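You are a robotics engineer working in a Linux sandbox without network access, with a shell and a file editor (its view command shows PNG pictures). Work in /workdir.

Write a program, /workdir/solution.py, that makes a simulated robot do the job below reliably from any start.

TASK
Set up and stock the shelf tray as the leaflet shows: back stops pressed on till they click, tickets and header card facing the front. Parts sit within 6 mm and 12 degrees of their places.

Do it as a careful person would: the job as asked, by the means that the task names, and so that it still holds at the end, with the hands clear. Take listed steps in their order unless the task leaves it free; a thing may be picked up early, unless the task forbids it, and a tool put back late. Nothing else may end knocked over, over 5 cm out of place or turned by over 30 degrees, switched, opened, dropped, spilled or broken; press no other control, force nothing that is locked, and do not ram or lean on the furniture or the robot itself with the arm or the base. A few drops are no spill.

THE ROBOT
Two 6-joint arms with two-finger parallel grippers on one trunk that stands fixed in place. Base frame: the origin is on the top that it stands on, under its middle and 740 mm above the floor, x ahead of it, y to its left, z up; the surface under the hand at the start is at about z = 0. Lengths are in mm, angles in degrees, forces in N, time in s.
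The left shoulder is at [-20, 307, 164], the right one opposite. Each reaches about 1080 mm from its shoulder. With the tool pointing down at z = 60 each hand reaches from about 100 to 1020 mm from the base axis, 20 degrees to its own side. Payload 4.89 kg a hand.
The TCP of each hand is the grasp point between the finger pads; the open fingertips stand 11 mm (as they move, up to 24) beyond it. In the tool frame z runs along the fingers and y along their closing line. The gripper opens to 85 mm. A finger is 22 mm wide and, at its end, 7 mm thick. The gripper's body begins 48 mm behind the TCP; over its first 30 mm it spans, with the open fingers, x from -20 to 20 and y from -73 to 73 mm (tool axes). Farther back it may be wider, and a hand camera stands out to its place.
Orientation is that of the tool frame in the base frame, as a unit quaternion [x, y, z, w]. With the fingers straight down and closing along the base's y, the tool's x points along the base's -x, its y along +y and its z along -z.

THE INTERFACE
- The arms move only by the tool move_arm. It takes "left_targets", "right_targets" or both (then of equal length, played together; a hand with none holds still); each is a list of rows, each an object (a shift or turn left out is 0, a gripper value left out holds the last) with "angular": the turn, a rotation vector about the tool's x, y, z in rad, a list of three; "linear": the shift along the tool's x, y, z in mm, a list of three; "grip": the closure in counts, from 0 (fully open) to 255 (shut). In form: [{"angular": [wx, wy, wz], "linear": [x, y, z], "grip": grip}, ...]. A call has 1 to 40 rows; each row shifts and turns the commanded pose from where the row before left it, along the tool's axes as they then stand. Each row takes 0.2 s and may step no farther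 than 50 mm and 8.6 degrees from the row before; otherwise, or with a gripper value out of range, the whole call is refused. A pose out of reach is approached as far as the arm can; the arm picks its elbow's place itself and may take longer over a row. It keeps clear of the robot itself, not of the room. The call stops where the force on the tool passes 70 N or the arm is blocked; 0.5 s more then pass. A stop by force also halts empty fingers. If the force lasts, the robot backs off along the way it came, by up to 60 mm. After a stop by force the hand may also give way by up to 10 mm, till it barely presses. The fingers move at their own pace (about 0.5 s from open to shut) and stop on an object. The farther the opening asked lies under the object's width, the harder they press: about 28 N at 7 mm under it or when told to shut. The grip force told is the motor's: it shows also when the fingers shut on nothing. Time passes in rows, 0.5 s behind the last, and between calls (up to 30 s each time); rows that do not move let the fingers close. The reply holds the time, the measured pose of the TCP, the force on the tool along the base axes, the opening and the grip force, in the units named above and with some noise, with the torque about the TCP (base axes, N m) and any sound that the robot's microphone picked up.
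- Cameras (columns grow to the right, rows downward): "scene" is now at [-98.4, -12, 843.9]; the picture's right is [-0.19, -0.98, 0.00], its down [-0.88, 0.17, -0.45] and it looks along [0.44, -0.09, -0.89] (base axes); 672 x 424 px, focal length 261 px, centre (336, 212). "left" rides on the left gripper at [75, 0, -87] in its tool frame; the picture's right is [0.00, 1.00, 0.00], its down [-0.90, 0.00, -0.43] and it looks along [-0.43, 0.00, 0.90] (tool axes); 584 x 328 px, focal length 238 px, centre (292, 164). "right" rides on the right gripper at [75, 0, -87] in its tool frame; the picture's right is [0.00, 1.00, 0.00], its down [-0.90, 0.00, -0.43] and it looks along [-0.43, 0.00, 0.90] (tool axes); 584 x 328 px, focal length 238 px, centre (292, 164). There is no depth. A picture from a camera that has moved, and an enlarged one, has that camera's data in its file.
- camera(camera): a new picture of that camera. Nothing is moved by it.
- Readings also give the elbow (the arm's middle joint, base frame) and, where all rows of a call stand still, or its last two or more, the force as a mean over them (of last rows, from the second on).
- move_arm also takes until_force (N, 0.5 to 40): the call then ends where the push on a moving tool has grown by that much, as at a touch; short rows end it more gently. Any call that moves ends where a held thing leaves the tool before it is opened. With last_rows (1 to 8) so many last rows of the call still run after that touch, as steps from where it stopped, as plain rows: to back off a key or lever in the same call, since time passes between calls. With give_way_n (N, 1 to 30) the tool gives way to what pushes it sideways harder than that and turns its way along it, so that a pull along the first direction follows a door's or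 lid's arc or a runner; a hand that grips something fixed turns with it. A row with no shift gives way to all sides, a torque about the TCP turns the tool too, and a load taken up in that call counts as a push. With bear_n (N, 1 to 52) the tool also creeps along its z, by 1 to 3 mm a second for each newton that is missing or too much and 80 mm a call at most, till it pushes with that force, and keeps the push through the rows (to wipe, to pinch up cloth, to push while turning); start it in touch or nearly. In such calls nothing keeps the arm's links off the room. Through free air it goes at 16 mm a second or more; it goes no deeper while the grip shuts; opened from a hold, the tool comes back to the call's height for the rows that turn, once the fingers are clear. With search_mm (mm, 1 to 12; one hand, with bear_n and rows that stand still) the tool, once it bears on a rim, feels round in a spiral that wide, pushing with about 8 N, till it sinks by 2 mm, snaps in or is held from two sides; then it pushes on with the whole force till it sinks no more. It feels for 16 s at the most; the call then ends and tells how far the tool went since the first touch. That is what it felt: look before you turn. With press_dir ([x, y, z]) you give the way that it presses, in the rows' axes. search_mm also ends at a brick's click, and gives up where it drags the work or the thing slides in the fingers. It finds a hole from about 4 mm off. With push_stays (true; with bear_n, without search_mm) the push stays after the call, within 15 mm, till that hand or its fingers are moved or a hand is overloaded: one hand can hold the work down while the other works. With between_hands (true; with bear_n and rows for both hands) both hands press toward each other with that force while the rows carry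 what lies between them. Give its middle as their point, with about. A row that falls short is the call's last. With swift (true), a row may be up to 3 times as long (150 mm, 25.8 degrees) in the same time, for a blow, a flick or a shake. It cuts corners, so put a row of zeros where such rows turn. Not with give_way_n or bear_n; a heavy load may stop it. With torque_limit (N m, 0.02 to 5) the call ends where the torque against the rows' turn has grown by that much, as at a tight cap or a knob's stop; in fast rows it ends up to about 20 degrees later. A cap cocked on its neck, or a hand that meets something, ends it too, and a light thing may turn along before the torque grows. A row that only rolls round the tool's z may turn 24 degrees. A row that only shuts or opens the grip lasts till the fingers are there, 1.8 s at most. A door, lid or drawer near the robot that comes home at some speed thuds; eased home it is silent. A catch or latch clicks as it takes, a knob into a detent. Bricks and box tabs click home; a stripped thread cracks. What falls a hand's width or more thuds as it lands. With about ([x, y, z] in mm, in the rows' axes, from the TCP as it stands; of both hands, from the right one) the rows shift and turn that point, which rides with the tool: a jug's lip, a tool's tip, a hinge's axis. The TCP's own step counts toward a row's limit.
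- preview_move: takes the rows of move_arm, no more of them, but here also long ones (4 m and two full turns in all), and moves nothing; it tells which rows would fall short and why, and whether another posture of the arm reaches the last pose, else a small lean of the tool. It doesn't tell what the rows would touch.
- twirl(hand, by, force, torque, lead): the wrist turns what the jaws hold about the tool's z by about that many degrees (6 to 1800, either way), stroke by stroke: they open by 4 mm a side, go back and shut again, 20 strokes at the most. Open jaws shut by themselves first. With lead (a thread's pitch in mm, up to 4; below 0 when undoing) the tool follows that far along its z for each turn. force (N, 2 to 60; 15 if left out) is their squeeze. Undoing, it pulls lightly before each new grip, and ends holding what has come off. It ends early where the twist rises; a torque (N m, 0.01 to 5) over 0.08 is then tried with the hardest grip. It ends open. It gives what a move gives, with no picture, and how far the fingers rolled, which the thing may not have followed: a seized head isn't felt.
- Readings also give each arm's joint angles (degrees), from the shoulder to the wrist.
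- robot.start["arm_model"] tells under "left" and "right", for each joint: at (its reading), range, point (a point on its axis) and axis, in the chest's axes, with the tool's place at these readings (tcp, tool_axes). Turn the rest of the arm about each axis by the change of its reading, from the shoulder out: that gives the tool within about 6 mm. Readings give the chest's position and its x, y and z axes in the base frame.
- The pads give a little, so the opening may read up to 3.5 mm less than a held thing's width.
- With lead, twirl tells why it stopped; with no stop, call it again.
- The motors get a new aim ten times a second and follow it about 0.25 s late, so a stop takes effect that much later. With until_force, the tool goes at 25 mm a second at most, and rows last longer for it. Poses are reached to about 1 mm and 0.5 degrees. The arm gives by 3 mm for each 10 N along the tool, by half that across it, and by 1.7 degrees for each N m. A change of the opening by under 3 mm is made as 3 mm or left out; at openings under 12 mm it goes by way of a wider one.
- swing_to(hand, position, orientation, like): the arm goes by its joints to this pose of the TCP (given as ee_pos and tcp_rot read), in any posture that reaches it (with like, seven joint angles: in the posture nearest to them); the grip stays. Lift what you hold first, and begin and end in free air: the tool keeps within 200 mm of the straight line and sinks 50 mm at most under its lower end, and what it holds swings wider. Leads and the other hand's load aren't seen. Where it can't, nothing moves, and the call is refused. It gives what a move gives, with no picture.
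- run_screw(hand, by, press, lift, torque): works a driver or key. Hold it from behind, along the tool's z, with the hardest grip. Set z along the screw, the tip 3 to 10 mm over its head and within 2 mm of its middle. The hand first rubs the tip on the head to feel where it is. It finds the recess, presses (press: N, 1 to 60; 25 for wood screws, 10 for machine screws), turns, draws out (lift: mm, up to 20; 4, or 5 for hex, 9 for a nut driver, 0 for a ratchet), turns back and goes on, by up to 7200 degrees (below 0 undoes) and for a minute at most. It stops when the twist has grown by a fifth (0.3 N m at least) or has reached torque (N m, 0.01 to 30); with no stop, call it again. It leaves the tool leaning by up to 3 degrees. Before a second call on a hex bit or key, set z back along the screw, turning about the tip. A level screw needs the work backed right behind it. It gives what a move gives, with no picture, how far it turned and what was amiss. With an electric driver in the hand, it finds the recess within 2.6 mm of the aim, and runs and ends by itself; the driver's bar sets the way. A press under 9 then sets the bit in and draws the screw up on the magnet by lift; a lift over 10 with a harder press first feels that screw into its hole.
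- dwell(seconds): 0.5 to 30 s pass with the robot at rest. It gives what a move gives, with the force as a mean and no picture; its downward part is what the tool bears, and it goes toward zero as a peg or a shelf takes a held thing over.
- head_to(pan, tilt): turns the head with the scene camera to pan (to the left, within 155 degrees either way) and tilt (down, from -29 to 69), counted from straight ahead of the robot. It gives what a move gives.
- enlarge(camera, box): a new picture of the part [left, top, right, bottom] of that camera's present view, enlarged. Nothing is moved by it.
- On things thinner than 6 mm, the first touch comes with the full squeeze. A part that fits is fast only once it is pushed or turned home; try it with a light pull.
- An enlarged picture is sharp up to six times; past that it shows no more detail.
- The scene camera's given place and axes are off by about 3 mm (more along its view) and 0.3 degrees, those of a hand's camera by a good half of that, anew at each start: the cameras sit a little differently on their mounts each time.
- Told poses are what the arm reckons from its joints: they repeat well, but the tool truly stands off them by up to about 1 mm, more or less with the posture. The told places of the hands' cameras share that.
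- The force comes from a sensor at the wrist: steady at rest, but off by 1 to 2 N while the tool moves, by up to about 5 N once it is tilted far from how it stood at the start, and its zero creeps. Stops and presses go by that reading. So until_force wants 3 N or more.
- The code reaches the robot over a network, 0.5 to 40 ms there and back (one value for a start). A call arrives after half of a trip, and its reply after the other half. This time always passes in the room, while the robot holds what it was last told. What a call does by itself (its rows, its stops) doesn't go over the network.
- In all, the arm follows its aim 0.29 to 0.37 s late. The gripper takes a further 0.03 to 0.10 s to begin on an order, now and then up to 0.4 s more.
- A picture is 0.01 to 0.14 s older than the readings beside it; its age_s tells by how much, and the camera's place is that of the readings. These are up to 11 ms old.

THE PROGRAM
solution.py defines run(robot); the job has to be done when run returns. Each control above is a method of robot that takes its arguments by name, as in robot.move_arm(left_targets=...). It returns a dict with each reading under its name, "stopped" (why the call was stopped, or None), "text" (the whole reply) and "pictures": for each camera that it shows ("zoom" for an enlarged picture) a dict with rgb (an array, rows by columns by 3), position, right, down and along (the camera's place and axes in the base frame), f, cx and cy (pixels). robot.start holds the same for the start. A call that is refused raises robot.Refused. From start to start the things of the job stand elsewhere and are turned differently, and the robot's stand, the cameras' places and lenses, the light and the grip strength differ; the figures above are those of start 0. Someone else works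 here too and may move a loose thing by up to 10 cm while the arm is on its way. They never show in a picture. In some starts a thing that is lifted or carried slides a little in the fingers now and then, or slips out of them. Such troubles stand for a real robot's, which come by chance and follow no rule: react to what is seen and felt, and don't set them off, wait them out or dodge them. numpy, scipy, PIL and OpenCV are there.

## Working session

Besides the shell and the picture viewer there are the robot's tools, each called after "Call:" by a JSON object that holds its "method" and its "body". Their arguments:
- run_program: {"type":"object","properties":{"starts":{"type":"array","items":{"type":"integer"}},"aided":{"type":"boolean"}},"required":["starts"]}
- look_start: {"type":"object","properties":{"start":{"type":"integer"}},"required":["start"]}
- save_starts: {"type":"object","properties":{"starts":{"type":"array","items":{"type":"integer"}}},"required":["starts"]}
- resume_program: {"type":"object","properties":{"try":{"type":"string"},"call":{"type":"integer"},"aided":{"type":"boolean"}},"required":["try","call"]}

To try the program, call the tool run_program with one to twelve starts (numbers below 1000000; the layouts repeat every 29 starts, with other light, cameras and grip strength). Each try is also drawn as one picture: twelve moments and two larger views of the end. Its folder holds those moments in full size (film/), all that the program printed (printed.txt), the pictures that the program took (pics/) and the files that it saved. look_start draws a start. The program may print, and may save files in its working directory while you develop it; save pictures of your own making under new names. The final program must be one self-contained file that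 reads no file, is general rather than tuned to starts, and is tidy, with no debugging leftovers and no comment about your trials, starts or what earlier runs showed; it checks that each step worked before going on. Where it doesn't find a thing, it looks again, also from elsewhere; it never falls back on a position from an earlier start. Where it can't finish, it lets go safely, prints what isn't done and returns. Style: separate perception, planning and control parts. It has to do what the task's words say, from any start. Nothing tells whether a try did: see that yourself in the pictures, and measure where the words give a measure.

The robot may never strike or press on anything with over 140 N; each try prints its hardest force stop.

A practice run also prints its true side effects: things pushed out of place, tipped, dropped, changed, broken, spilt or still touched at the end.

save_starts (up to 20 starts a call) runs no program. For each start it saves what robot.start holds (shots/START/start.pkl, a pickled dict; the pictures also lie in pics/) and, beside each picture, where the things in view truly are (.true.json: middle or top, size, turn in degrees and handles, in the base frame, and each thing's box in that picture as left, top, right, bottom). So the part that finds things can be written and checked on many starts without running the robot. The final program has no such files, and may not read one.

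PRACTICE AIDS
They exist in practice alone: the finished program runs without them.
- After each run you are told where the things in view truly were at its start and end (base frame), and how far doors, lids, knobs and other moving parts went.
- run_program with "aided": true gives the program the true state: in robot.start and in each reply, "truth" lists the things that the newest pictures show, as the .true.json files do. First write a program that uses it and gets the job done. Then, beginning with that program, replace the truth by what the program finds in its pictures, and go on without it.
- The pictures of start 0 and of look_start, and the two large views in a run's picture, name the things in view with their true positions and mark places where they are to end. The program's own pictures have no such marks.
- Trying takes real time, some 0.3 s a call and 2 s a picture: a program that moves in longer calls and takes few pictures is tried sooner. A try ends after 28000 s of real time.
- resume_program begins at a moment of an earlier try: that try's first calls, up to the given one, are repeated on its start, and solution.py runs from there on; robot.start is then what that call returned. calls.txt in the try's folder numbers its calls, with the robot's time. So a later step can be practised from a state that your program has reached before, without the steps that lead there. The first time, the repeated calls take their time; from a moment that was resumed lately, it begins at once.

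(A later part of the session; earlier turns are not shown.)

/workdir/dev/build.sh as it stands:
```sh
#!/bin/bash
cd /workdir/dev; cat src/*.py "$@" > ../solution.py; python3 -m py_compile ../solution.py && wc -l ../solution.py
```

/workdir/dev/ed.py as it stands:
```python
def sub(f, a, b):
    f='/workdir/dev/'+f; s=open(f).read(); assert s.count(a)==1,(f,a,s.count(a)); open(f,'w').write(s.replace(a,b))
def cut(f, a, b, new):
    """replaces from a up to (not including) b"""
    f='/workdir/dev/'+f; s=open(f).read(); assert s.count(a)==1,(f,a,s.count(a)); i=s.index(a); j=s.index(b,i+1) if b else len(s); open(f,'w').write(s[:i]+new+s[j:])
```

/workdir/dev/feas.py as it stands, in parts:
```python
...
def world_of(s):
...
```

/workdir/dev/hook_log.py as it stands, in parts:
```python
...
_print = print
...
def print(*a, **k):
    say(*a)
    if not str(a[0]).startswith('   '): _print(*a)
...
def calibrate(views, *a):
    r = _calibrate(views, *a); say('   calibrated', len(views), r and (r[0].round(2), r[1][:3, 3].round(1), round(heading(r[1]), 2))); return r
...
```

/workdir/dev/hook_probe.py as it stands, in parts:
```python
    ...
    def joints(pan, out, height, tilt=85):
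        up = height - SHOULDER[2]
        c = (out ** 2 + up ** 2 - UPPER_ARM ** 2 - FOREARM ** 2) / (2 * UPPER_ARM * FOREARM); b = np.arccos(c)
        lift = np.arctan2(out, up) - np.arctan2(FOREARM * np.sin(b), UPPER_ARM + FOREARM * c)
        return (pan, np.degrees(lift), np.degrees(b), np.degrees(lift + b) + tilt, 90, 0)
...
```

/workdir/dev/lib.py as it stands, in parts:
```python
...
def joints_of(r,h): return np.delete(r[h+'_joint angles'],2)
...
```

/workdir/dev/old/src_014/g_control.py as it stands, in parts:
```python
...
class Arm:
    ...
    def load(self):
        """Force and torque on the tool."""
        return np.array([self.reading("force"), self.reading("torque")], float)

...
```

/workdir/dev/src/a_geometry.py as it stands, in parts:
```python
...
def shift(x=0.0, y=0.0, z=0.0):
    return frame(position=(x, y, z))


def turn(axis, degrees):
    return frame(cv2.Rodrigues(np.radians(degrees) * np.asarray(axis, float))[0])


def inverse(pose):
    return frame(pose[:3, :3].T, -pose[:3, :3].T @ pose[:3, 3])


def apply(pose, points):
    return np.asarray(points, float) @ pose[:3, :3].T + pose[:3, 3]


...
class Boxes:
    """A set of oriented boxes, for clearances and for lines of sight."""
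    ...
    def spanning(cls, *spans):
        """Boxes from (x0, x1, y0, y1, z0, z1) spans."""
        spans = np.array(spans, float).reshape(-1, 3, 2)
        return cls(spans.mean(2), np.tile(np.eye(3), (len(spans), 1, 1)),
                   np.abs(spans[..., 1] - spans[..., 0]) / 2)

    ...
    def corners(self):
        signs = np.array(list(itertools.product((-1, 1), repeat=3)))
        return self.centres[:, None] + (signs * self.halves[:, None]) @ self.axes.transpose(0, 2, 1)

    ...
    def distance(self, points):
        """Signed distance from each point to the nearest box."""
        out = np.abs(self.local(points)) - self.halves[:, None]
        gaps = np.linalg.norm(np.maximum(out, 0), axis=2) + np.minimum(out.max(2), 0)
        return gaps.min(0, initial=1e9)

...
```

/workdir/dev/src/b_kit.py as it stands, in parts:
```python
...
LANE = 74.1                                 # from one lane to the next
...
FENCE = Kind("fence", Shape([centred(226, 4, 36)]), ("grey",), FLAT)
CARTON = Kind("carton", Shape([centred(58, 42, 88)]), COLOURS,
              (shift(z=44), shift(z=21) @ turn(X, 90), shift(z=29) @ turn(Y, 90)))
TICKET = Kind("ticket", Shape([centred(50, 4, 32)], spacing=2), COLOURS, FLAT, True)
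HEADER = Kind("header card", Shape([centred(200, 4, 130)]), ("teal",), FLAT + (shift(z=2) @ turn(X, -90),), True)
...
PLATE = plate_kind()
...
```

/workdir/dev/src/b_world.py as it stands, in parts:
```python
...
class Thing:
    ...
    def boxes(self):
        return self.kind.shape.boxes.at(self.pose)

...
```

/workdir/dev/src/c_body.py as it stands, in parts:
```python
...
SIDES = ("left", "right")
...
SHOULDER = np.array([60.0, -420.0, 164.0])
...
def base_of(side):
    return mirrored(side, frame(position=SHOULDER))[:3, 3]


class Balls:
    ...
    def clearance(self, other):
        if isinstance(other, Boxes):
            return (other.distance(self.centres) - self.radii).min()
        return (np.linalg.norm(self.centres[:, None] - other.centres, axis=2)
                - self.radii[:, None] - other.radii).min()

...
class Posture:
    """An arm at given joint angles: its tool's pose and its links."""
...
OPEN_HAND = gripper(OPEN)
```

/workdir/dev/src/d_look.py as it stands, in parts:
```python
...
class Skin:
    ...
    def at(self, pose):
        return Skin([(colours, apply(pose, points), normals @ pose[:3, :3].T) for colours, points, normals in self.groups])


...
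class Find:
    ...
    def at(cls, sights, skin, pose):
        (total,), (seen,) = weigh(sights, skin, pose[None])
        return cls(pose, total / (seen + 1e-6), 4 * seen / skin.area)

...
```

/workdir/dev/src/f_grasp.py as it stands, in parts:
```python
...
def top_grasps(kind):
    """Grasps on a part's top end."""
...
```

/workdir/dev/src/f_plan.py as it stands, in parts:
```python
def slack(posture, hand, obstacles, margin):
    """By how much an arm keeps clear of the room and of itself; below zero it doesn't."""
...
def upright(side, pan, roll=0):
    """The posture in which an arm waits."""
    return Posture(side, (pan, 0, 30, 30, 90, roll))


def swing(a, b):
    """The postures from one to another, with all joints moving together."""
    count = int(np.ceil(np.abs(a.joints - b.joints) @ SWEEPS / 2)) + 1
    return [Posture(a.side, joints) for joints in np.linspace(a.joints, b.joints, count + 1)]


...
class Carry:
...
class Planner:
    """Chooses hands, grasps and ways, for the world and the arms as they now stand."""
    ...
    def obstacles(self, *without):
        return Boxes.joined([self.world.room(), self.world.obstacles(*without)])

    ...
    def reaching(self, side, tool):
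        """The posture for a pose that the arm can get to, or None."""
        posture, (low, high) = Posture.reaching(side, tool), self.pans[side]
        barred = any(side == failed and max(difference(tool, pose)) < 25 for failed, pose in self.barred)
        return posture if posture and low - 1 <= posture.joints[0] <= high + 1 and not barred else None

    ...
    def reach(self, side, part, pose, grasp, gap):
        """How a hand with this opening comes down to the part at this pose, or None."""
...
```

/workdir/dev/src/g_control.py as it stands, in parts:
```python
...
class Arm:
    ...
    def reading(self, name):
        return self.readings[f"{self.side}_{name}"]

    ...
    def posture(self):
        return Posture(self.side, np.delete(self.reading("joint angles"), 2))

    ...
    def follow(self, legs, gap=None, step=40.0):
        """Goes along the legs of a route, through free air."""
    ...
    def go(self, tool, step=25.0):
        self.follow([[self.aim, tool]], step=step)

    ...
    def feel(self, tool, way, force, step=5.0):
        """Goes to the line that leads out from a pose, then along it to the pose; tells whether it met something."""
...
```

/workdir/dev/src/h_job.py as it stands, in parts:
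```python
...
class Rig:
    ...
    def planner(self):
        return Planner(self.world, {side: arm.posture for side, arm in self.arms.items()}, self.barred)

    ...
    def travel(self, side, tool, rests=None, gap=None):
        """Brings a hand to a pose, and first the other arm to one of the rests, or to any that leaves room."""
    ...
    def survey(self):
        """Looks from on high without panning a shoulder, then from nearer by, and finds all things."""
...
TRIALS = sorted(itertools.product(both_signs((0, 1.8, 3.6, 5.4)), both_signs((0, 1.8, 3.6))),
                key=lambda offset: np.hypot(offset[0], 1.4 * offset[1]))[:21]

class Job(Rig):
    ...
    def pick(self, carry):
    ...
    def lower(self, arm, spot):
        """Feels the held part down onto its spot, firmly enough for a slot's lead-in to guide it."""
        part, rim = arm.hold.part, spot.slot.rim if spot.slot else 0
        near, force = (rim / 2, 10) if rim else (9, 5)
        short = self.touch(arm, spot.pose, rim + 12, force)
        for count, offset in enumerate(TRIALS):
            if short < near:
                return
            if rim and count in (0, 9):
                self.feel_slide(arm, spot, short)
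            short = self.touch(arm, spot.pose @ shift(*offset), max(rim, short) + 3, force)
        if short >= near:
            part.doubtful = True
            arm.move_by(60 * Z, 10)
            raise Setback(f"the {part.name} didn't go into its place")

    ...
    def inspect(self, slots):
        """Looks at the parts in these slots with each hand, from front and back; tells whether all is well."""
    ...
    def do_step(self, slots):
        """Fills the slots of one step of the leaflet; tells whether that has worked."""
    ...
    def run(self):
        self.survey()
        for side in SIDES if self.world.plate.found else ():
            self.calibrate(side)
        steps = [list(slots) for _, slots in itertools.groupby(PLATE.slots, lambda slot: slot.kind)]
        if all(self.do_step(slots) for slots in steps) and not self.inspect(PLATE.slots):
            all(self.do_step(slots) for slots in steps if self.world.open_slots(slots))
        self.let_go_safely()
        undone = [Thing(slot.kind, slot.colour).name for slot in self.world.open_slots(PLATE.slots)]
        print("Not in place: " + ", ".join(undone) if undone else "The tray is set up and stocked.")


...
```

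```bash
cd /workdir/dev; python3 - <<'E'
from ed import *
sub('src/h_job.py','''key=lambda offset: np.hypot(offset[0], 1.4 * offset[1]))[:21]''','''key=lambda offset: np.hypot(offset[0], 1.4 * offset[1]))[:21] + [(0, 0)]''')
sub('src/h_job.py','''if rim else (9, 5)''','''if rim else (9 if spot.carrier else 25, 5)''')
sub('src/h_job.py','''        if short >= near:
            part.doubtful = True''','''        # Without a rim, a part that ends a little short wherever it is tried has slid in the fingers.
        if short >= (near if rim else max(near, 15)):
            part.doubtful = True''')
sub('src/h_job.py','''        if all(self.do_step(slots) for slots in steps) and not self.inspect(PLATE.slots):''','''        unsecured = [slot for slot in PLATE.slots if slot.kind in (CARTON, TICKET, HEADER)]
        if all(self.do_step(slots) for slots in steps) and not self.inspect(unsecured):''')
E
./build.sh hook_log.py; cat sum.py | head -30
```

```text
2362 ../solution.py
"""Judges runs by the truth at their last call, and lists what was out of the ordinary."""
from lib import *
import re
for d in sorted(glob.glob(f'/workdir/runs/{sys.argv[1]}_start*'),key=lambda d:int(d.split('start')[1])):
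    L=open(d+'/trace.txt').read().split('\n');out=[];cur=None
    for l in L:
        m=re.match(r'== CARRY \(after (#\d+)\) (.*?) (left|right) (left|right) .*\] -?\d+ (.*?) grasp',l)
        if m: cur=[f"{m[1]} {m[2].split()[-1]}{'' if m[5]=='plate' else '>'}{'H' if m[3]!=m[4] else ''}"];out.append(cur)
        elif l.startswith('   short'): cur.append(l.split()[1])
        elif l.startswith('Setback'): cur.append('['+l[9:75]+']')
        elif l.startswith('   fallen'): (cur or []).append('{'+re.sub(r'\s+',' ',l[10:])+'}')
        elif re.search('leant|crack|Traceback',l): out.append([l[:8],l[-90:],''])
        elif l.startswith('#') and 'find_again<inspect' in l and cur and cur[-1]!='ALARM': cur.append('ALARM')
    print(os.path.basename(d),len(out),'carries;',' | '.join(' '.join(c) for c in out if len(c)!=2 or 'H' in c[0] or not re.fullmatch(r'-?[0-9.]+',c[1]) or float(c[1])>2.5),'=>',L[-2][:80])
```

Call:
{"method": "run_program", "body": {"starts": [0,3,5,16,27,7], "aided": true}}

```text
start 0: the program ran to its end; ended at 841 s after 269 calls; force stops 0; side effects: st pack0 is still touched; picture: runs/024_start0/film.png
truly, at the start (base frame, mm): shelf tray plate middle [157.0, -218.0, 18.0], turned -24.0 degrees; lane divider middle [316.0, -29.0, 36.0], turned -3.0 degrees; lane divider middle [318.0, 5.0, 36.0], turned -3.0 degrees; lane divider middle [320.0, 39.0, 36.0], turned -3.0 degrees; lane divider middle [322.0, 73.0, 36.0], turned -3.0 degrees; front fence middle [492.0, -194.0, 26.0], turned -92.0 degrees; header card middle [484.0, -461.0, 73.0], turned -96.0 degrees; mini liner carton middle [652.0, -464.0, 44.0], turned -58.0 degrees; purple price ticket middle [244.0, -597.0, 24.0], turned -102.0 degrees; cotton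 swab carton middle [386.0, -596.0, 44.0], turned -171.0 degrees; green price ticket middle [274.0, -451.0, 24.0], turned -102.0 degrees; fabric plaster carton middle [391.0, -483.0, 44.0], turned 39.0 degrees; red price ticket middle [259.0, -524.0, 24.0], turned -102.0 degrees; back stop middle [212.0, 74.0, 36.0], turned -88.0 degrees; back stop middle [368.0, 233.0, 36.0], turned -69.0 degrees; back stop middle [480.0, 139.0, 8.0], turned 132.0 degrees
truly, at the end (base frame, mm): shelf tray plate middle [157.0, -217.0, 18.0], turned -24.0 degrees; lane divider middle [59.0, -164.0, 40.0], turned 66.0 degrees; lane divider middle [127.0, -194.0, 40.0], turned 66.0 degrees; lane divider middle [194.0, -225.0, 40.0], turned 66.0 degrees; lane divider middle [262.0, -254.0, 40.0], turned 66.0 degrees; front fence middle [131.0, -275.0, 30.0], turned -24.0 degrees; header card middle [484.0, -461.0, 73.0], turned -96.0 degrees; mini liner carton middle [80.0, -215.0, 55.0], turned -23.0 degrees; purple price ticket middle [244.0, -597.0, 24.0], turned -102.0 degrees; cotton swab carton middle [144.0, -247.0, 56.0], turned 156.0 degrees; green price ticket middle [274.0, -451.0, 24.0], turned -102.0 degrees; fabric plaster carton middle [391.0, -483.0, 44.0], turned 39.0 degrees; red price ticket middle [259.0, -524.0, 24.0], turned -102.0 degrees; back stop middle [157.0, -217.0, 48.0], turned 156.0 degrees; back stop middle [89.0, -186.0, 50.0], turned -23.0 degrees; back stop middle [225.0, -247.0, 48.0], turned -24.0 degrees
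easured one.
Setback: the right arm didn't get through: stopped in row 2 (right hand): the arm was blocked (upper arm on something outside); the commanded pose is now the measured one.
Setback: the right arm didn't get through: stopped in row 3 (right hand): the arm was blocked (upper arm on something outside); the commanded pose is now the measured one.
Setback: the right arm didn't get through: stopped in row 2 (right hand): the arm was blocked (upper arm on something outside); the commanded pose is now the measured one.
Setback: the right arm didn't get through: stopped in row 2 (right hand): the arm was blocked (upper arm on something outside); the commanded pose is now the measured one.
Setback: the right arm didn't get through: stopped in row 5 (right hand): the arm was blocked (upper arm on something outside); the commanded pose is now the measured one.
Setback: the right arm didn't get through: stopped in row 5 (right hand): the arm was blocked (upper arm on something outside); the commanded pose is now the measured one.
Setback: the right arm didn't get through: stopped in row 6 (right hand): the arm was blocked (upper arm on something outside); the commanded pose is now the measured one.
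Setback: the right arm didn't get through: stopped in row 4 (right hand): the arm was blocked (upper arm on something outside); the commanded pose is now the measured one.
Setback: the right arm didn't get through: stopped in row 3 (right hand): the arm was blocked (upper arm on something outside); the commanded pose is now the measured one.
Setback: the right arm didn't get through: stopped in row 3 (right hand): the arm was blocked (upper arm on something outside); the commanded pose is now the measured one.
Setback: the right arm didn't get through: stopped in row 3 (right hand): the arm was blocked (upper arm on something outside); the commanded pose is now the measured one.
Setback: the right arm didn't get through: stopped in row 3 (right hand): the arm was blocked (upper arm on something outside); the commanded pose is now the measured one.
Setback: the right arm didn't get through: stopped in row 3 (right hand): the arm was blocked (upper arm on something outside); the commanded pose is now the measured one.
Setback: the right arm didn't get through: stopped in row 3 (right hand): the arm was blocked (upper arm on something outside); the commanded pose is now the measured one.
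Not in place: red carton, purple ticket, green ticket, red ticket, header card

start 3: the program ran to its end; ended at 1206 s after 410 calls; force stops 0; side effects: none; picture: runs/024_start3/film.png
truly, at the start (base frame, mm): shelf tray plate middle [257.0, -105.0, 18.0], turned -49.0 degrees; lane divider middle [301.0, 105.0, 36.0], turned -1.0 degrees; lane divider middle [302.0, 139.0, 36.0], turned -1.0 degrees; lane divider middle [302.0, 173.0, 36.0], turned -1.0 degrees; lane divider middle [302.0, 207.0, 36.0], turned -1.0 degrees; front fence middle [482.0, -55.0, 26.0], turned -101.0 degrees; header card middle [525.0, -422.0, 73.0], turned -99.0 degrees; mini liner carton middle [187.0, -494.0, 44.0], turned -66.0 degrees; purple price ticket middle [266.0, -508.0, 24.0], turned -94.0 degrees; cotton swab carton middle [391.0, -554.0, 44.0], turned -155.0 degrees; green price ticket middle [277.0, -358.0, 24.0], turned -94.0 degrees; fabric plaster carton middle [170.0, -321.0, 44.0], turned -147.0 degrees; red price ticket middle [272.0, -433.0, 24.0], turned -94.0 degrees; back stop middle [95.0, 148.0, 8.0], turned -164.0 degrees; back stop middle [422.0, 179.0, 36.0], turned -103.0 degrees; back stop middle [418.0, 284.0, 36.0], turned -71.0 degrees
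truly, at the end (base frame, mm): shelf tray plate middle [257.0, -105.0, 18.0], turned -49.0 degrees; lane divider middle [190.0, -16.0, 40.0], turned 41.0 degrees; lane divider middle [239.0, -71.0, 40.0], turned 42.0 degrees; lane divider middle [288.0, -127.0, 40.0], turned 41.0 degrees; lane divider middle [337.0, -182.0, 40.0], turned 41.0 degrees; front fence middle [210.0, -146.0, 30.0], turned -49.0 degrees; header card middle [320.0, -50.0, 77.0], turned -49.0 degrees; mini liner carton middle [184.0, -71.0, 56.0], turned -48.0 degrees; purple price ticket middle [144.0, -106.0, 28.0], turned -49.0 degrees; cotton swab carton middle [231.0, -126.0, 56.0], turned 132.0 degrees; green price ticket middle [193.0, -162.0, 28.0], turned -49.0 degrees; fabric plaster carton middle [281.0, -182.0, 56.0], turned -49.0 degrees; red price ticket middle [242.0, -217.0, 28.0], turned -49.0 degrees; back stop middle [306.0, -160.0, 48.0], turned -49.0 degrees; back stop middle [257.0, -105.0, 48.0], turned -48.0 degrees; back stop middle [208.0, -49.0, 48.0], turned -49.0 degrees
The tray is set up and stocked.

start 5: the program ran to its end; ended at 1016 s after 358 calls; force stops 0; side effects: none; picture: runs/024_start5/film.png
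truly, at the start (base frame, mm): shelf tray plate middle [284.0, 66.0, 18.0], turned 174.0 degrees; lane divider middle [244.0, 267.0, 36.0], turned 26.0 degrees; lane divider middle [229.0, 297.0, 36.0], turned 26.0 degrees; lane divider middle [214.0, 328.0, 36.0], turned 26.0 degrees; lane divider middle [199.0, 358.0, 36.0], turned 26.0 degrees; front fence middle [488.0, 151.0, 26.0], turned -93.0 degrees; header card middle [622.0, -156.0, 73.0], turned -101.0 degrees; mini liner carton middle [508.0, -195.0, 44.0], turned 134.0 degrees; purple price ticket middle [144.0, -254.0, 24.0], turned -74.0 degrees; cotton swab carton middle [307.0, -347.0, 44.0], turned -87.0 degrees; green price ticket middle [104.0, -109.0, 24.0], turned -74.0 degrees; fabric plaster carton middle [373.0, -117.0, 44.0], turned -141.0 degrees; red price ticket middle [124.0, -182.0, 24.0], turned -74.0 degrees; back stop middle [356.0, 390.0, 36.0], turned -68.0 degrees; back stop middle [554.0, 488.0, 8.0], turned 149.0 degrees; shelf tray leaflet middle [670.0, 203.0, 133.0], turned -93.0 degrees
truly, at the end (base frame, mm): shelf tray plate middle [284.0, 66.0, 18.0], turned 174.0 degrees; lane divider middle [394.0, 45.0, 40.0], turned 84.0 degrees; lane divider middle [320.0, 54.0, 40.0], turned 84.0 degrees; lane divider middle [247.0, 62.0, 40.0], turned 84.0 degrees; lane divider middle [173.0, 70.0, 40.0], turned 84.0 degrees; front fence middle [291.0, 128.0, 30.0], turned -6.0 degrees; header card middle [275.0, -17.0, 77.0], turned 174.0 degrees; mini liner carton middle [363.0, 91.0, 56.0], turned 174.0 degrees; purple price ticket middle [368.0, 144.0, 28.0], turned 174.0 degrees; cotton swab carton middle [289.0, 100.0, 56.0], turned -7.0 degrees; green price ticket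 middle [293.0, 151.0, 28.0], turned 174.0 degrees; fabric plaster carton middle [215.0, 106.0, 56.0], turned 174.0 degrees; red price ticket middle [220.0, 160.0, 28.0], turned 174.0 degrees; back stop middle [284.0, 66.0, 48.0], turned -6.0 degrees; back stop middle [358.0, 58.0, 48.0], turned -6.0 degrees; back stop middle [210.0, 74.0, 48.0], turned 174.0 degrees
The tray is set up and stocked.

start 16: the program ran to its end; ended at 1053 s after 370 calls; force stops 0; side effects: none; picture: runs/024_start16/film.png
truly, at the start (base frame, mm): shelf tray plate middle [328.0, 0.0, 18.0], turned -90.0 degrees; lane divider middle [331.0, 202.0, 36.0], turned 1.0 degrees; lane divider middle [331.0, 236.0, 36.0], turned 1.0 degrees; lane divider middle [330.0, 270.0, 36.0], turned 1.0 degrees; lane divider middle [330.0, 304.0, 36.0], turned 1.0 degrees; front fence middle [477.0, -6.0, 26.0], turned -94.0 degrees; header card middle [588.0, -272.0, 73.0], turned -83.0 degrees; mini liner carton middle [125.0, -112.0, 44.0], turned -112.0 degrees; cotton swab carton middle [445.0, -369.0, 44.0], turned -15.0 degrees; green price ticket middle [257.0, -249.0, 24.0], turned -92.0 degrees; fabric plaster carton middle [383.0, -218.0, 44.0], turned 101.0 degrees; red price ticket middle [254.0, -324.0, 24.0], turned -92.0 degrees; back stop middle [124.0, 333.0, 36.0], turned -131.0 degrees; back stop middle [191.0, 320.0, 36.0], turned -80.0 degrees; back stop middle [372.0, 407.0, 36.0], turned -47.0 degrees; shelf tray leaflet middle [631.0, 173.0, 133.0], turned -87.0 degrees
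truly, at the end (base frame, mm): shelf tray plate middle [328.0, 0.0, 18.0], turned -90.0 degrees; lane divider middle [336.0, -111.0, 40.0], turned 0.0 degrees; lane divider middle [335.0, -37.0, 40.0], turned 0.0 degrees; lane divider middle [336.0, 37.0, 40.0], turned 0.0 degrees; lane divider middle [336.0, 111.0, 40.0], turned 0.0 degrees; front fence middle [265.0, -1.0, 30.0], turned -90.0 degrees; header card middle [411.0, 0.0, 77.0], turned -90.0 degrees; mini liner carton middle [294.0, 73.0, 56.0], turned -90.0 degrees; purple price ticket middle [242.0, 74.0, 28.0], turned -90.0 degrees; cotton swab carton middle [295.0, 0.0, 56.0], turned 91.0 degrees; green price ticket middle [242.0, -1.0, 28.0], turned -90.0 degrees; fabric plaster carton middle [296.0, -75.0, 56.0], turned 91.0 degrees; red price ticket middle [242.0, -75.0, 28.0], turned -90.0 degrees; back stop middle [328.0, -74.0, 48.0], turned 91.0 degrees; back stop middle [328.0, 0.0, 48.0], turned -90.0 degrees; back stop middle [328.0, 74.0, 48.0], turned -90.0 degrees
Setback: the back stop slipped out of the fingers.
The tray is set up and stocked.

start 27: the program ran to its end; ended at 1875 s after 833 calls; force stops 0; side effects: none; picture: runs/024_start27/film.png
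truly, at the start (base frame, mm): shelf tray plate middle [228.0, -12.0, 18.0], turned -156.0 degrees; lane divider middle [290.0, 215.0, 36.0], turned 0.0 degrees; lane divider middle [289.0, 249.0, 36.0], turned 0.0 degrees; lane divider middle [289.0, 283.0, 36.0], turned 0.0 degrees; lane divider middle [289.0, 317.0, 36.0], turned 0.0 degrees; front fence middle [459.0, -49.0, 26.0], turned -89.0 degrees; header card middle [483.0, -309.0, 73.0], turned -94.0 degrees; mini liner carton middle [332.0, -276.0, 44.0], turned 12.0 degrees; cotton swab carton middle [290.0, -433.0, 44.0], turned -123.0 degrees; green price ticket middle [212.0, -227.0, 24.0], turned -99.0 degrees; fabric plaster carton middle [583.0, -270.0, 44.0], turned -162.0 degrees; back stop middle [201.0, 376.0, 36.0], turned -102.0 degrees; back stop middle [286.0, 386.0, 36.0], turned -116.0 degrees; back stop middle [400.0, 351.0, 36.0], turned -104.0 degrees; shelf tray leaflet middle [637.0, 71.0, 133.0], turned -87.0 degrees; card holder middle [483.0, -309.0, 20.0], turned -94.0 degrees
truly, at the end (base frame, mm): shelf tray plate middle [228.0, -12.0, 18.0], turned -156.0 degrees; lane divider middle [129.0, -63.0, 40.0], turned -67.0 degrees; lane divider middle [197.0, -34.0, 40.0], turned -66.0 degrees; lane divider middle [332.0, 25.0, 40.0], turned -66.0 degrees; lane divider middle [265.0, -4.0, 40.0], turned -67.0 degrees; front fence middle [202.0, 45.0, 30.0], turned -156.0 degrees; header card middle [483.0, -309.0, 73.0], turned -94.0 degrees; mini liner carton middle [283.0, 51.0, 56.0], turned 22.0 degrees; purple price ticket middle [261.0, 97.0, 28.0], turned -156.0 degrees; cotton swab carton middle [213.0, 20.0, 56.0], turned -158.0 degrees; green price ticket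 middle [194.0, 65.0, 28.0], turned -156.0 degrees; fabric plaster carton middle [146.0, -9.0, 56.0], turned -157.0 degrees; red price ticket middle [131.0, 39.0, 32.0], turned -157.0 degrees; back stop middle [160.0, -42.0, 48.0], turned -158.0 degrees; back stop middle [295.0, 18.0, 48.0], turned -157.0 degrees; back stop middle [228.0, -12.0, 48.0], turned -157.0 degrees
Setback: the right arm didn't get through: it fell short.
Setback: the divider didn't go into its place.
Setback: the red ticket didn't go into its place.
Setback: the red ticket didn't go into its place.
Not in place: red ticket, header card

start 7: the program ran to its end; ended at 1200 s after 413 calls; force stops 0; side effects: none; picture: runs/024_start7/film.png
truly, at the start (base frame, mm): shelf tray plate middle [285.0, -96.0, 18.0], turned 13.0 degrees; lane divider middle [402.0, 100.0, 36.0], turned 20.0 degrees; lane divider middle [390.0, 132.0, 36.0], turned 20.0 degrees; lane divider middle [379.0, 164.0, 36.0], turned 20.0 degrees; lane divider middle [367.0, 196.0, 36.0], turned 20.0 degrees; front fence middle [494.0, -117.0, 26.0], turned -97.0 degrees; header card middle [498.0, -439.0, 73.0], turned -96.0 degrees; mini liner carton middle [360.0, -422.0, 44.0], turned 161.0 degrees; purple price ticket middle [187.0, -496.0, 24.0], turned -109.0 degrees; fabric plaster carton middle [321.0, -328.0, 44.0], turned 122.0 degrees; back stop middle [172.0, 237.0, 36.0], turned -121.0 degrees; back stop middle [255.0, 270.0, 36.0], turned -67.0 degrees; back stop middle [434.0, 316.0, 36.0], turned -93.0 degrees; card holder middle [498.0, -439.0, 20.0], turned -96.0 degrees; fence holder middle [494.0, -117.0, 10.0], turned -97.0 degrees; ticket card box middle [723.0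, -700.0, 38.0], turned -86.0 degrees
truly, at the end (base frame, mm): shelf tray plate middle [285.0, -96.0, 18.0], turned 13.0 degrees; lane divider middle [175.0, -112.0, 40.0], turned 103.0 degrees; lane divider middle [247.0, -96.0, 40.0], turned 103.0 degrees; lane divider middle [319.0, -79.0, 40.0], turned 103.0 degrees; lane divider middle [391.0, -63.0, 40.0], turned 103.0 degrees; front fence middle [299.0, -156.0, 30.0], turned -167.0 degrees; header card middle [267.0, -15.0, 77.0], turned 13.0 degrees; mini liner carton middle [221.0, -145.0, 56.0], turned -167.0 degrees; purple price ticket middle [233.0, -197.0, 28.0], turned 13.0 degrees; cotton swab carton middle [294.0, -129.0, 56.0], turned 13.0 degrees; green price ticket middle [305.0, -179.0, 28.0], turned 13.0 degrees; fabric plaster carton middle [365.0, -111.0, 56.0], turned -167.0 degrees; red price ticket middle [377.0, -163.0, 28.0], turned 13.0 degrees; back stop middle [357.0, -80.0, 48.0], turned -167.0 degrees; back stop middle [213.0, -113.0, 48.0], turned 13.0 degrees; back stop middle [285.0, -96.0, 48.0], turned -167.0 degrees
Setback: the fence slipped out of the fingers.
The tray is set up and stocked.
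```

```bash
cd /workdir/dev; python3 sum.py 024 | cut -c1-900; grep -n "== CARRY" ../runs/024_start0/trace.txt | cut -c1-200 | tail -5; grep -n -m1 -B14 "Setback" ../runs/024_start0/trace.txt | cut -c1-230
```

```text
024_start0 45 carries; #252 carton [the right arm didn't get through: stopped in row 24 (right hand): ] | #254 t75 ng, up to 58 N heard: pop hardest press of base, trunk or arm so far: 39 N stops so far: 1  | #254 carton [the right arm didn't get through: stopped in row 3 (right hand): t] | #255 t76  on something, up to 77 N hardest press of base, trunk or arm so far: 75 N stops so far: 2  | #255 carton> [the right arm didn't get through: stopped in row 2 (right hand): t] | #256 t76  on something, up to 74 N hardest press of base, trunk or arm so far: 75 N stops so far: 3  | #256 carton> [the right arm didn't get through: stopped in row 3 (right hand): t] | #257 t76  on something, up to 79 N hardest press of base, trunk or arm so far: 78 N stops so far: 4  | #257 carton> [the right arm didn't get through: stopped in row 2 (right hand): t] | #258 t76  on something, up to 76 N hardest pres
024_start3 18 carries; #82 stopH 1.4 | #173 fence -0.2 ALARM {fence 3 [ 210.8 -145.2 30. ] up [0. 0. 1.] head -49 plate sup 0.45} => The tray is set up and stocked.
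024_start5 16 carries; #260 ticket 8.0 0.2 7.9 -0.4 => The tray is set up and stocked.
024_start7 17 carries; #105 divider 10.5 2.7 -0.2 | #123 divider 9.8 -0.5 10.5 9.9 -0.8 | #181 fence [the fence slipped out of the fingers.] {fence 3 [ 490.5 -117. 25.8] up [-0.07 0.01 1. ] head 84 fence holder sup 0.63} | #235 carton 5.7 | #373 card 21.8 0.0 -0.0 => The tray is set up and stocked.
024_start16 17 carries; #83 stop> [the back stop slipped out of the fingers.] {back stop 2 [126. 332.2 36. ] up [ 0. -0. 1.] head 39 None sup 0.61} | #104 stop> 5.5 | #199 fence 4.8 => The tray is set up and stocked.
024_start27 24 carries; #82 stop [the right arm didn't get through: it fell short.] | #145 divider 11.5 -0.5 11.6 11.6 11.5 11.6 11.3 11.6 11.4 11.5 11.0 -0.6 11.6 11.6 11.7 11.2 11.6 11.0 11.4 11.0 11.8 11.5 11.8 10.5 11.6 [the divider didn't go into its place.] | #228 divider> 11.7 -0.2 11.9 11.4 11.5 11.9 11.9 12.1 11.7 11.9 -0.3 | #286 fence 11.9 -0.1 11.7 11.9 11.7 11.8 -0.5 | #316 fence 12.0 -0.2 11.8 11.7 11.5 11.6 11.8 4.7 | #359 carton 12.4 12.4 12.6 12.2 12.4 0.4 | #386 carton 12.1 12.2 12.0 11.9 12.2 11.9 12.2 0.1 | #418 carton 11.7 11.4 12.0 11.5 12.7 0.5 | #471 ticket 8.0 -4.4 8.0 8.0 7.7 0.0 | #502 ticket 8.0 0.3 7.7 7.5 5.8 7.6 7.2 7.8 7.3 7.5 4.8 -0.2 7.4 -0.4 | #585 ticket 8.1 -5.2 0.2 | #607 ticket 8.2 0.3 7.8 7.8 7.4 7.7 7.7 7.5 7.6 7.8 7.4 -0.2 7.4 7.5 7.6 7.4 7.7 7.0 7.6 7.5 7.6 7.2 7.6 7.6 7.4 [the red ticket didn't go into its place.] | #692 ticket> 11.4 -0.3 11.5 
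331:== CARRY (after #264) red carton left left cost 13.3 from [ 390. -483.   44.] to [ 385. -250.   44.] 60 None grasp [ 0.  4. 40.] [ 0.   -0.34 -0.94] 58.0
334:== CARRY (after #265) red carton left left cost 13.3 from [ 390. -483.   44.] to [ 385. -250.   44.] 60 None grasp [ 0.  4. 40.] [ 0.   -0.34 -0.94] 58.0
337:== CARRY (after #266) red carton left left cost 13.3 from [ 390. -483.   44.] to [ 385. -250.   44.] 60 None grasp [ 0.  4. 40.] [ 0.   -0.34 -0.94] 58.0
340:== CARRY (after #267) red carton left left cost 13.3 from [ 390. -483.   44.] to [ 385. -250.   44.] 60 None grasp [ 0.  4. 40.] [ 0.   -0.34 -0.94] 58.0
343:== CARRY (after #268) red carton left left cost 13.3 from [ 390. -483.   44.] to [ 385. -250.   44.] 60 None grasp [ 0.  4. 40.] [ 0.   -0.34 -0.94] 58.0
286-#243 t721 l feel<grip<pick<carry_out [595.0, 168.7, 95.8] F[-0.4, 0.5, 0.2] T[-0.08, -0.07, 0.03] g54.9/0.1  
287-#244 t722 l set_gap<take_hold<grip<pick<carry_out [595.0, 168.7, 96.0] F[0.1, 1.0, 0.6] T[-0.14, -0.01, 0.04] g41.7/11.0  
288-#245 t724 l move_by<pick<carry_out [595.2, 168.9, 126.1] F[-0.5, 0.7, -1.0] T[-0.11, -0.08, 0.01] g41.7/10.3  
289-#246 t727 r travel<put<carry_out [-20.7, -105.0, 686.8] F[0.2, -0.1, 0.6] T[0.04, 0.02, 0.0] g48.0/0.1  
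290-#247 t732 l travel<put<carry_out [73.2, -217.9, 198.3] F[-0.1, 0.8, -0.5] T[-0.13, -0.03, 0.02] g41.7/10.2  
291-   fit measure<take_aim<put<carry_out plate [ 155.6 -218.6    0. ] -23.82 moved [ 0.  -0.1] -0.1 sup 0.77 547 [0.2  0.23 0.15]
292-#249 t737 l feel<touch<touch<lower<put<carry_out [73.8, -218.3, 119.0] F[-0.3, 0.4, -0.9] T[-0.07, -0.06, 0.02] g41.7/10.4  
293-#250 t740 l feel<touch<touch<lower<put<carry_out [75.0, -218.9, 108.0] F[0.0, 1.1, 0.6] T[-0.15, -0.01, 0.01] g41.7/10.6 TOUCH15 
294-   short 0.2 [-0.2 -0.1] [ 0.1  0.1 -0. ]
295-#251 t741 l set_gap<let_go<put<carry_out [75.0, -218.9, 108.0] F[-0.2, 1.1, 0.2] T[-0.19, -0.04, 0.0] g48.0/0.1  
296-#252 t744 l move_by<put<carry_out [74.6, -219.0, 187.7] F[-0.3, 0.7, -0.5] T[-0.1, -0.05, -0.01] g48.0/0.1  
297-== CARRY (after #252) red carton right right cost 3.2 from [ 390. -483.   44.] to [ 210.1 -278.5   56. ] -24 plate grasp [ 0.  0. 52.] [ 0.  0. -1.] 42.0
298-#253 t753 l travel<pick<carry_out [-19.0, 104.0, 687.5] F[-0.4, 1.0, -0.5] T[-0.1, -0.07, 0.01] g48.0/0.1  
299-#254 t758 r travel<pick<carry_out [425.8, -253.6, 389.9] F[-0.2, 0.0, 0.5] T[0.02, -0.02, -0.01] g48.0/0.0 stopped in row 24 (right hand): the arm was blocked (upper arm on something outside); the commanded pose is no the righ
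300:Setback: the right arm didn't get through: stopped in row 24 (right hand): the arm was blocked (upper arm on something outside); the commanded pose is now the measured one.
```

View /workdir/runs/024_start0/film.png

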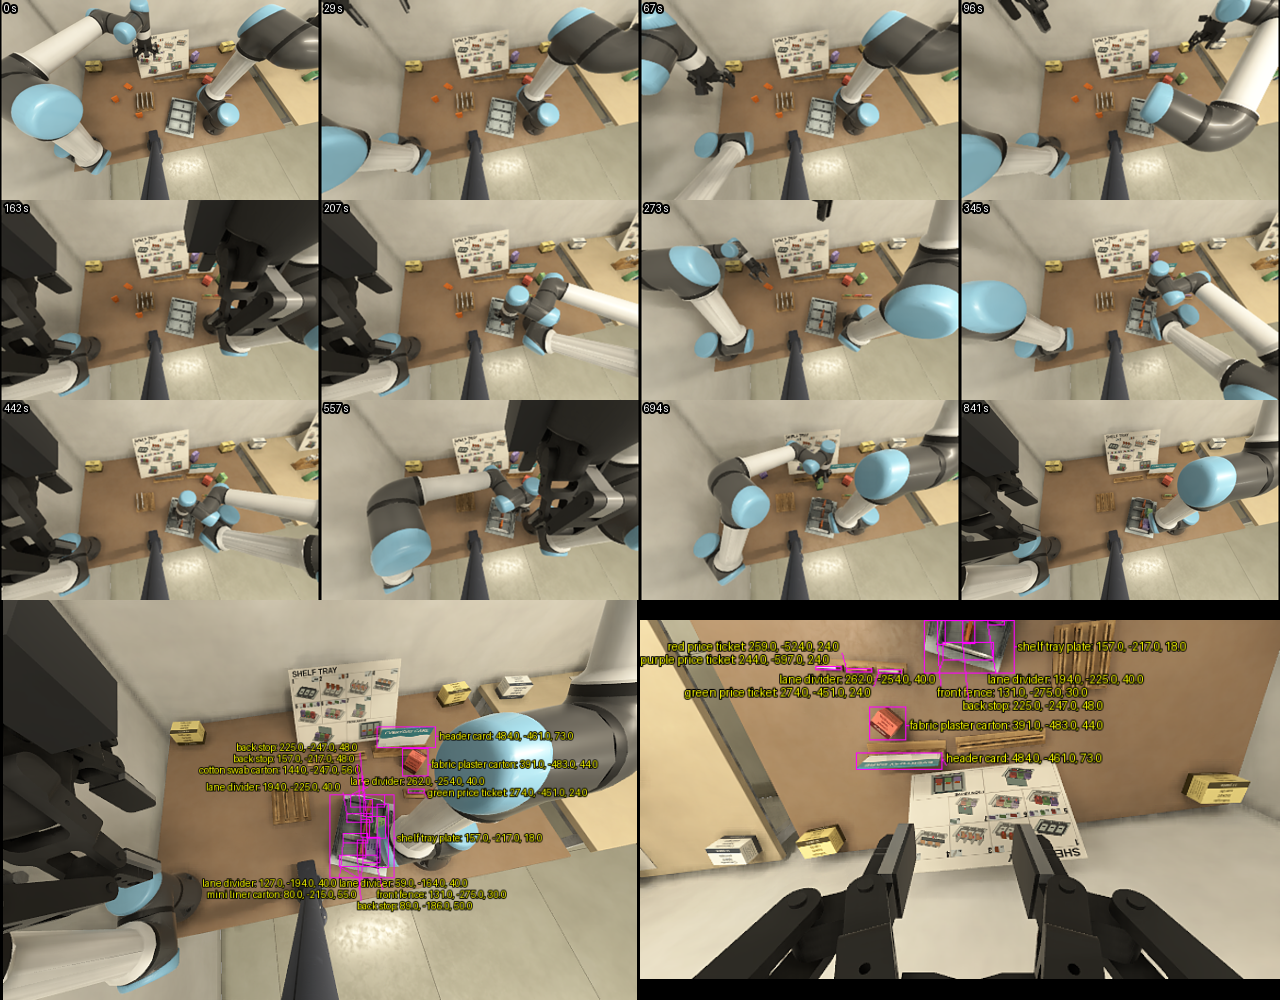

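```bash
cd /workdir/dev; cat > /tmp/q3.py <<'E'
import sys; sys.path.insert(0,'/workdir/dev')
from lib import *
R=pickle.load(open('/workdir/runs/024_start0/log.pkl','rb'))
kit=R['end']['kit']
for n in (246,253,254,255,256,260,268):
    e=R['log'][n-1];st=e['state'];p=Posture('right',joints_of(st,'right'))
    out=[]
    for k,c,T,car,sl,f,d in kit:
        if k=='carton' and car is not None:
            b=CARTON.shape.boxes.at(T);dd=b.distance(p.links.centres)-p.links.radii;out.append((c,int(dd.argmin()),round(dd.min(),1)))
    print(n,p.joints.round(1),out)
for k,c,T,car,sl,f,d in kit:
    if k=='carton' and car is not None:
        C=CARTON.shape.boxes.at(T).corners().reshape(-1,3);C=C[C[:,2]>50]-SHOULDER
        print(c,T[:3,3].round(1),[(round(np.hypot(*q[:2])),round(np.degrees(np.arctan2(q[1],q[0]))),round(q[2])) for q in C])
E
python3 /tmp/q3.py; ls sh*.py; head -20 sh2.py
```

```text
246 [80.1  0.6 29.1 29.2 90.1  0.2] [('purple', 0, np.float64(109.4)), ('green', 0, np.float64(105.8))]
253 [79.9  0.6 29.1 29.2 90.   0.1] [('purple', 0, np.float64(109.4)), ('green', 0, np.float64(105.8))]
254 [  5.1 -14.4  96.   80.9  90.2  69.4] [('purple', 9, np.float64(10.2)), ('green', 5, np.float64(22.6))]
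255 [  4.3 -14.7  97.1  81.7  90.4  65.6] [('purple', 9, np.float64(9.8)), ('green', 5, np.float64(21.9))]
256 [  4.1 -14.6  97.4  82.   90.4  65.3] [('purple', 9, np.float64(9.7)), ('green', 5, np.float64(21.7))]
260 [  3.6 -13.1  90.8  76.6  90.6  54.6] [('purple', 9, np.float64(9.4)), ('green', 5, np.float64(21.3))]
268 [ 0.8 -3.4 43.1 39.7 90.4 11. ] [('purple', 9, np.float64(8.2)), ('green', 5, np.float64(19.2))]
purple [  74.5 -218.8   56. ] [(215, 77, -64), (173, 79, -64), (232, 91, -64), (195, 96, -64)]
green [ 142.8 -248.    56. ] [(171, 74, -64), (213, 72, -64), (173, 54, -64), (215, 57, -64)]
sh1.py
sh2.py
show.py
from lib import *
import re
rows=[]
for s,skip in ((3,2),(17,2)):
    L=[l for l in open(f'../runs/017_start{s}/printed.txt') if 'clear' in l][skip:]
    for l in L:
        v=[float(x) for x in re.findall(r'-?\d+\.?\d*',l)];rows.append(v[:6])
rows=np.array(rows);prev=np.roll(rows,1,0);moved=np.abs(rows-prev)[:,2:4].max(1)>0
def res(p,mode):
    out=[]
    for pan,lift,x,y,z,yaw in rows:
        pan,lift=np.radians([pan,lift]);ah=np.array([np.cos(pan),np.sin(pan),0]);asd=np.array([-np.sin(pan),np.cos(pan),0]);up=np.sin(lift)*ah+np.cos(lift)*Z
        B=CARTON.shape.boxes.at(shift(x,y,z)@turn(Z,yaw))
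        c=SHOULDER+p[0]*asd-p[1]*up
        pts=np.array([c-asd*t for t in np.linspace(0,p[3] if mode else 0,8)])
        out.append(B.distance(pts).min()-p[2])
    return np.array(out)[moved]
for mode in (0,1):
    r=least_squares(res,[138,15,70,40],args=(mode,));print(r.x.round(1),res(r.x,mode).round(1))
```

```bash
cd /workdir/dev; cat > hook_probe.py <<'E'

def MAIN(job):
    job.survey(); job.calibrate('right')
    w=job.world;P=job.planner();R,L=job.arms['right'],job.arms['left']
    part=next(p for p in w.kit if p.kind is FENCE)
    d=apply(turn(Z,-25),X);side=np.cross(Z,d);base=base_of('left')*(1,1,0)
    best=None
    for g in top_grasps(FENCE):
        if abs(abs(g.tool[0,3])-LANE)<1 and g.tool[2,2]<-0.99 and g.opening>15:
            r=P.reach('right',part,part.pose,g,g.opening)
            flip=0 if g.tool[0,3]>0 else 180
            pose=shift(*(base+d*400+Z*180))@turn(Z,-25+flip)
            q=P.reaching('right',pose@g.tool)
            if r and q and (best is None or (pose@g.tool)[:3,0]@d>0): best=(r,flip)
    r,flip=best
    job.pick(Carry(part,None,r,r,0))
    rest=upright('left',-65)
    job.travel('right',shift(*(base+d*400+Z*180))@turn(Z,-25+flip)@inverse(R.hold.pose),[rest])
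    out=[]
    for lift in (0,-40):
        L.follow([[p.tool for p in swing(L.posture,Posture('left',(-65,lift,30-lift+(10 if lift else 0),30+(10 if lift else 0),90,0)))]])
        for top,off in ((180,0),(125,0),(110,0),(100,0),(92,0),(86,0),(100,35),(100,-35),(180,55),(180,-55)):
            tool=lambda rad:shift(*(base+d*(rad+113)+side*off+Z*(top-18)))@turn(Z,-25+flip)@inverse(R.hold.pose)
            try:
                R.go(tool(250))
                met=R.feel(tool(125),d,3,2.5)
                T=R.tool@R.hold.pose;tip=(T[:3,3]-base)@d-113
                _print(lift,top,off,met,'tip %.1f'%tip,np.round(R.reading('force'),1),(R.readings['stopped'] or '')[20:70]);out.append((L.posture.joints,T,met))
                R.go(tool(250))
            except Setback as e: _print(lift,top,off,str(e)[:100])
    pickle.dump(out,open('probe.pkl','wb'))
E
./build.sh hook_log.py hook_probe.py
```

```text
2393 ../solution.py
```

Call:
{"method": "run_program", "body": {"starts": [0], "aided": true}}

```text
start 0: the program ran to its end; ended at 149 s after 49 calls; force stops 0; side effects: st fence is still touched; picture: runs/025_start0/film.png
truly, at the start (base frame, mm): shelf tray plate middle [157.0, -218.0, 18.0], turned -24.0 degrees; lane divider middle [316.0, -29.0, 36.0], turned -3.0 degrees; lane divider middle [318.0, 5.0, 36.0], turned -3.0 degrees; lane divider middle [320.0, 39.0, 36.0], turned -3.0 degrees; lane divider middle [322.0, 73.0, 36.0], turned -3.0 degrees; front fence middle [492.0, -194.0, 26.0], turned -92.0 degrees; header card middle [484.0, -461.0, 73.0], turned -96.0 degrees; mini liner carton middle [652.0, -464.0, 44.0], turned -58.0 degrees; purple price ticket middle [244.0, -597.0, 24.0], turned -102.0 degrees; cotton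 swab carton middle [386.0, -596.0, 44.0], turned -171.0 degrees; green price ticket middle [274.0, -451.0, 24.0], turned -102.0 degrees; fabric plaster carton middle [391.0, -483.0, 44.0], turned 39.0 degrees; red price ticket middle [259.0, -524.0, 24.0], turned -102.0 degrees; back stop middle [212.0, 74.0, 36.0], turned -88.0 degrees; back stop middle [368.0, 233.0, 36.0], turned -69.0 degrees; back stop middle [480.0, 139.0, 8.0], turned 132.0 degrees
truly, at the end (base frame, mm): shelf tray plate middle [157.0, -218.0, 18.0], turned -24.0 degrees; lane divider middle [316.0, -29.0, 36.0], turned -3.0 degrees; lane divider middle [318.0, 5.0, 36.0], turned -3.0 degrees; lane divider middle [320.0, 39.0, 36.0], turned -3.0 degrees; lane divider middle [322.0, 73.0, 36.0], turned -3.0 degrees; front fence middle [491.0, -194.0, 56.0], turned -92.0 degrees; header card middle [484.0, -461.0, 73.0], turned -96.0 degrees; mini liner carton middle [652.0, -464.0, 44.0], turned -58.0 degrees; green price ticket middle [274.0, -451.0, 24.0], turned -102.0 degrees; fabric plaster carton middle [391.0, -483.0, 44.0], turned 39.0 degrees; red price ticket middle [259.0, -524.0, 24.0], turned -102.0 degrees; back stop middle [212.0, 74.0, 36.0], turned -88.0 degrees; back stop middle [368.0, 233.0, 36.0], turned -69.0 degrees; back stop middle [480.0, 139.0, 8.0], turned 132.0 degrees; fence holder middle [491.0, -194.0, 10.0], turned -92.0 degrees; shelf tray leaflet middle [653.0, -178.0, 133.0], turned -86.0 degrees
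~~~~~~~^^^^^
  File "solution.py", line 2380, in MAIN
    job.travel('right',shift(*(base+d*400+Z*180))@turn(Z,-25+flip)@inverse(R.hold.pose),[rest])
    ~~~~~~~~~~^^^^^^^^^^^^^^^^^^^^^^^^^^^^^^^^^^^^^^^^^^^^^^^^^^^^^^^^^^^^^^^^^^^^^^^^^^^^^^^^^
  File "solution.py", line 1937, in travel
    raise Setback(f"there is no way for the {side} arm")
<run_path>.Setback: there is no way for the right arm
```

```bash
cd /workdir/dev; cat > /tmp/q4.py <<'E'
import sys; sys.path.insert(0,'/workdir/dev')
from feas import *
R=pickle.load(open('/workdir/runs/025_start0/log.pkl','rb'));print(R['end']['table'])
w=world_of(0);w.table=R['end']['table']
P=Planner(w,{h:Posture(h,joints_of(R['log'][-1]['state'],h)) for h in SIDES})
print([ (p,round(slack(upright('left',p),OPEN_HAND,P.obstacles(),18))) for p in (-65,-60,-55,-50,-45)],P.pans)
E
python3 /tmp/q4.py
```

```text
[[ -65.  805.]
 [-910.  500.]]
[(-65, -182), (-60, -159), (-55, -135), (-50, -120), (-45, -109)] {'left': [np.float64(-169.0), np.float64(169.0)], 'right': [np.float64(-169.1), np.float64(169.9)]}
```

```bash
cd /workdir/dev; cat > /tmp/q4.py <<'E'
import sys; sys.path.insert(0,'/workdir/dev')
from feas import *
for s in (1,2,3,4,5,6,8,9,10):
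    w=world_of(s);P=Planner(w,{h:upright(h,0) for h in SIDES});o=[]
    for a in (-10,-25,-40):
        c=Boxes.spanning((125,560,-85,85,62,300)).at(shift(*base_of('left')[:2])@turn(Z,a))
        o.append((a,round(c.clearance(w.obstacles())),round(slack(upright('left',-90-a),OPEN_HAND,P.obstacles(),18))))
    print(s,w.table[1,1],o)
E
python3 /tmp/q4.py
```

```text
1 700.0 [(-10, 1, -39), (-25, -1, 18), (-40, -1, 30)]
2 650.0 [(-10, -10, -89), (-25, -10, -32), (-40, -10, 30)]
3 600.0 [(-10, -10, -139), (-25, -10, -82), (-40, -10, -20)]
4 800.0 [(-10, -10, 30), (-25, -10, 30), (-40, -1, 30)]
5 800.0 [(-10, -10, 30), (-25, -5, 30), (-40, -1, 30)]
6 750.0 [(-10, -10, 11), (-25, -10, 30), (-40, -1, 30)]
8 900.0 [(-10, -1, 30), (-25, 18, 30), (-40, 18, 30)]
9 600.0 [(-10, -2, -139), (-25, -10, -82), (-40, -10, -20)]
10 700.0 [(-10, 12, -39), (-25, -1, 18), (-40, -1, 30)]
```

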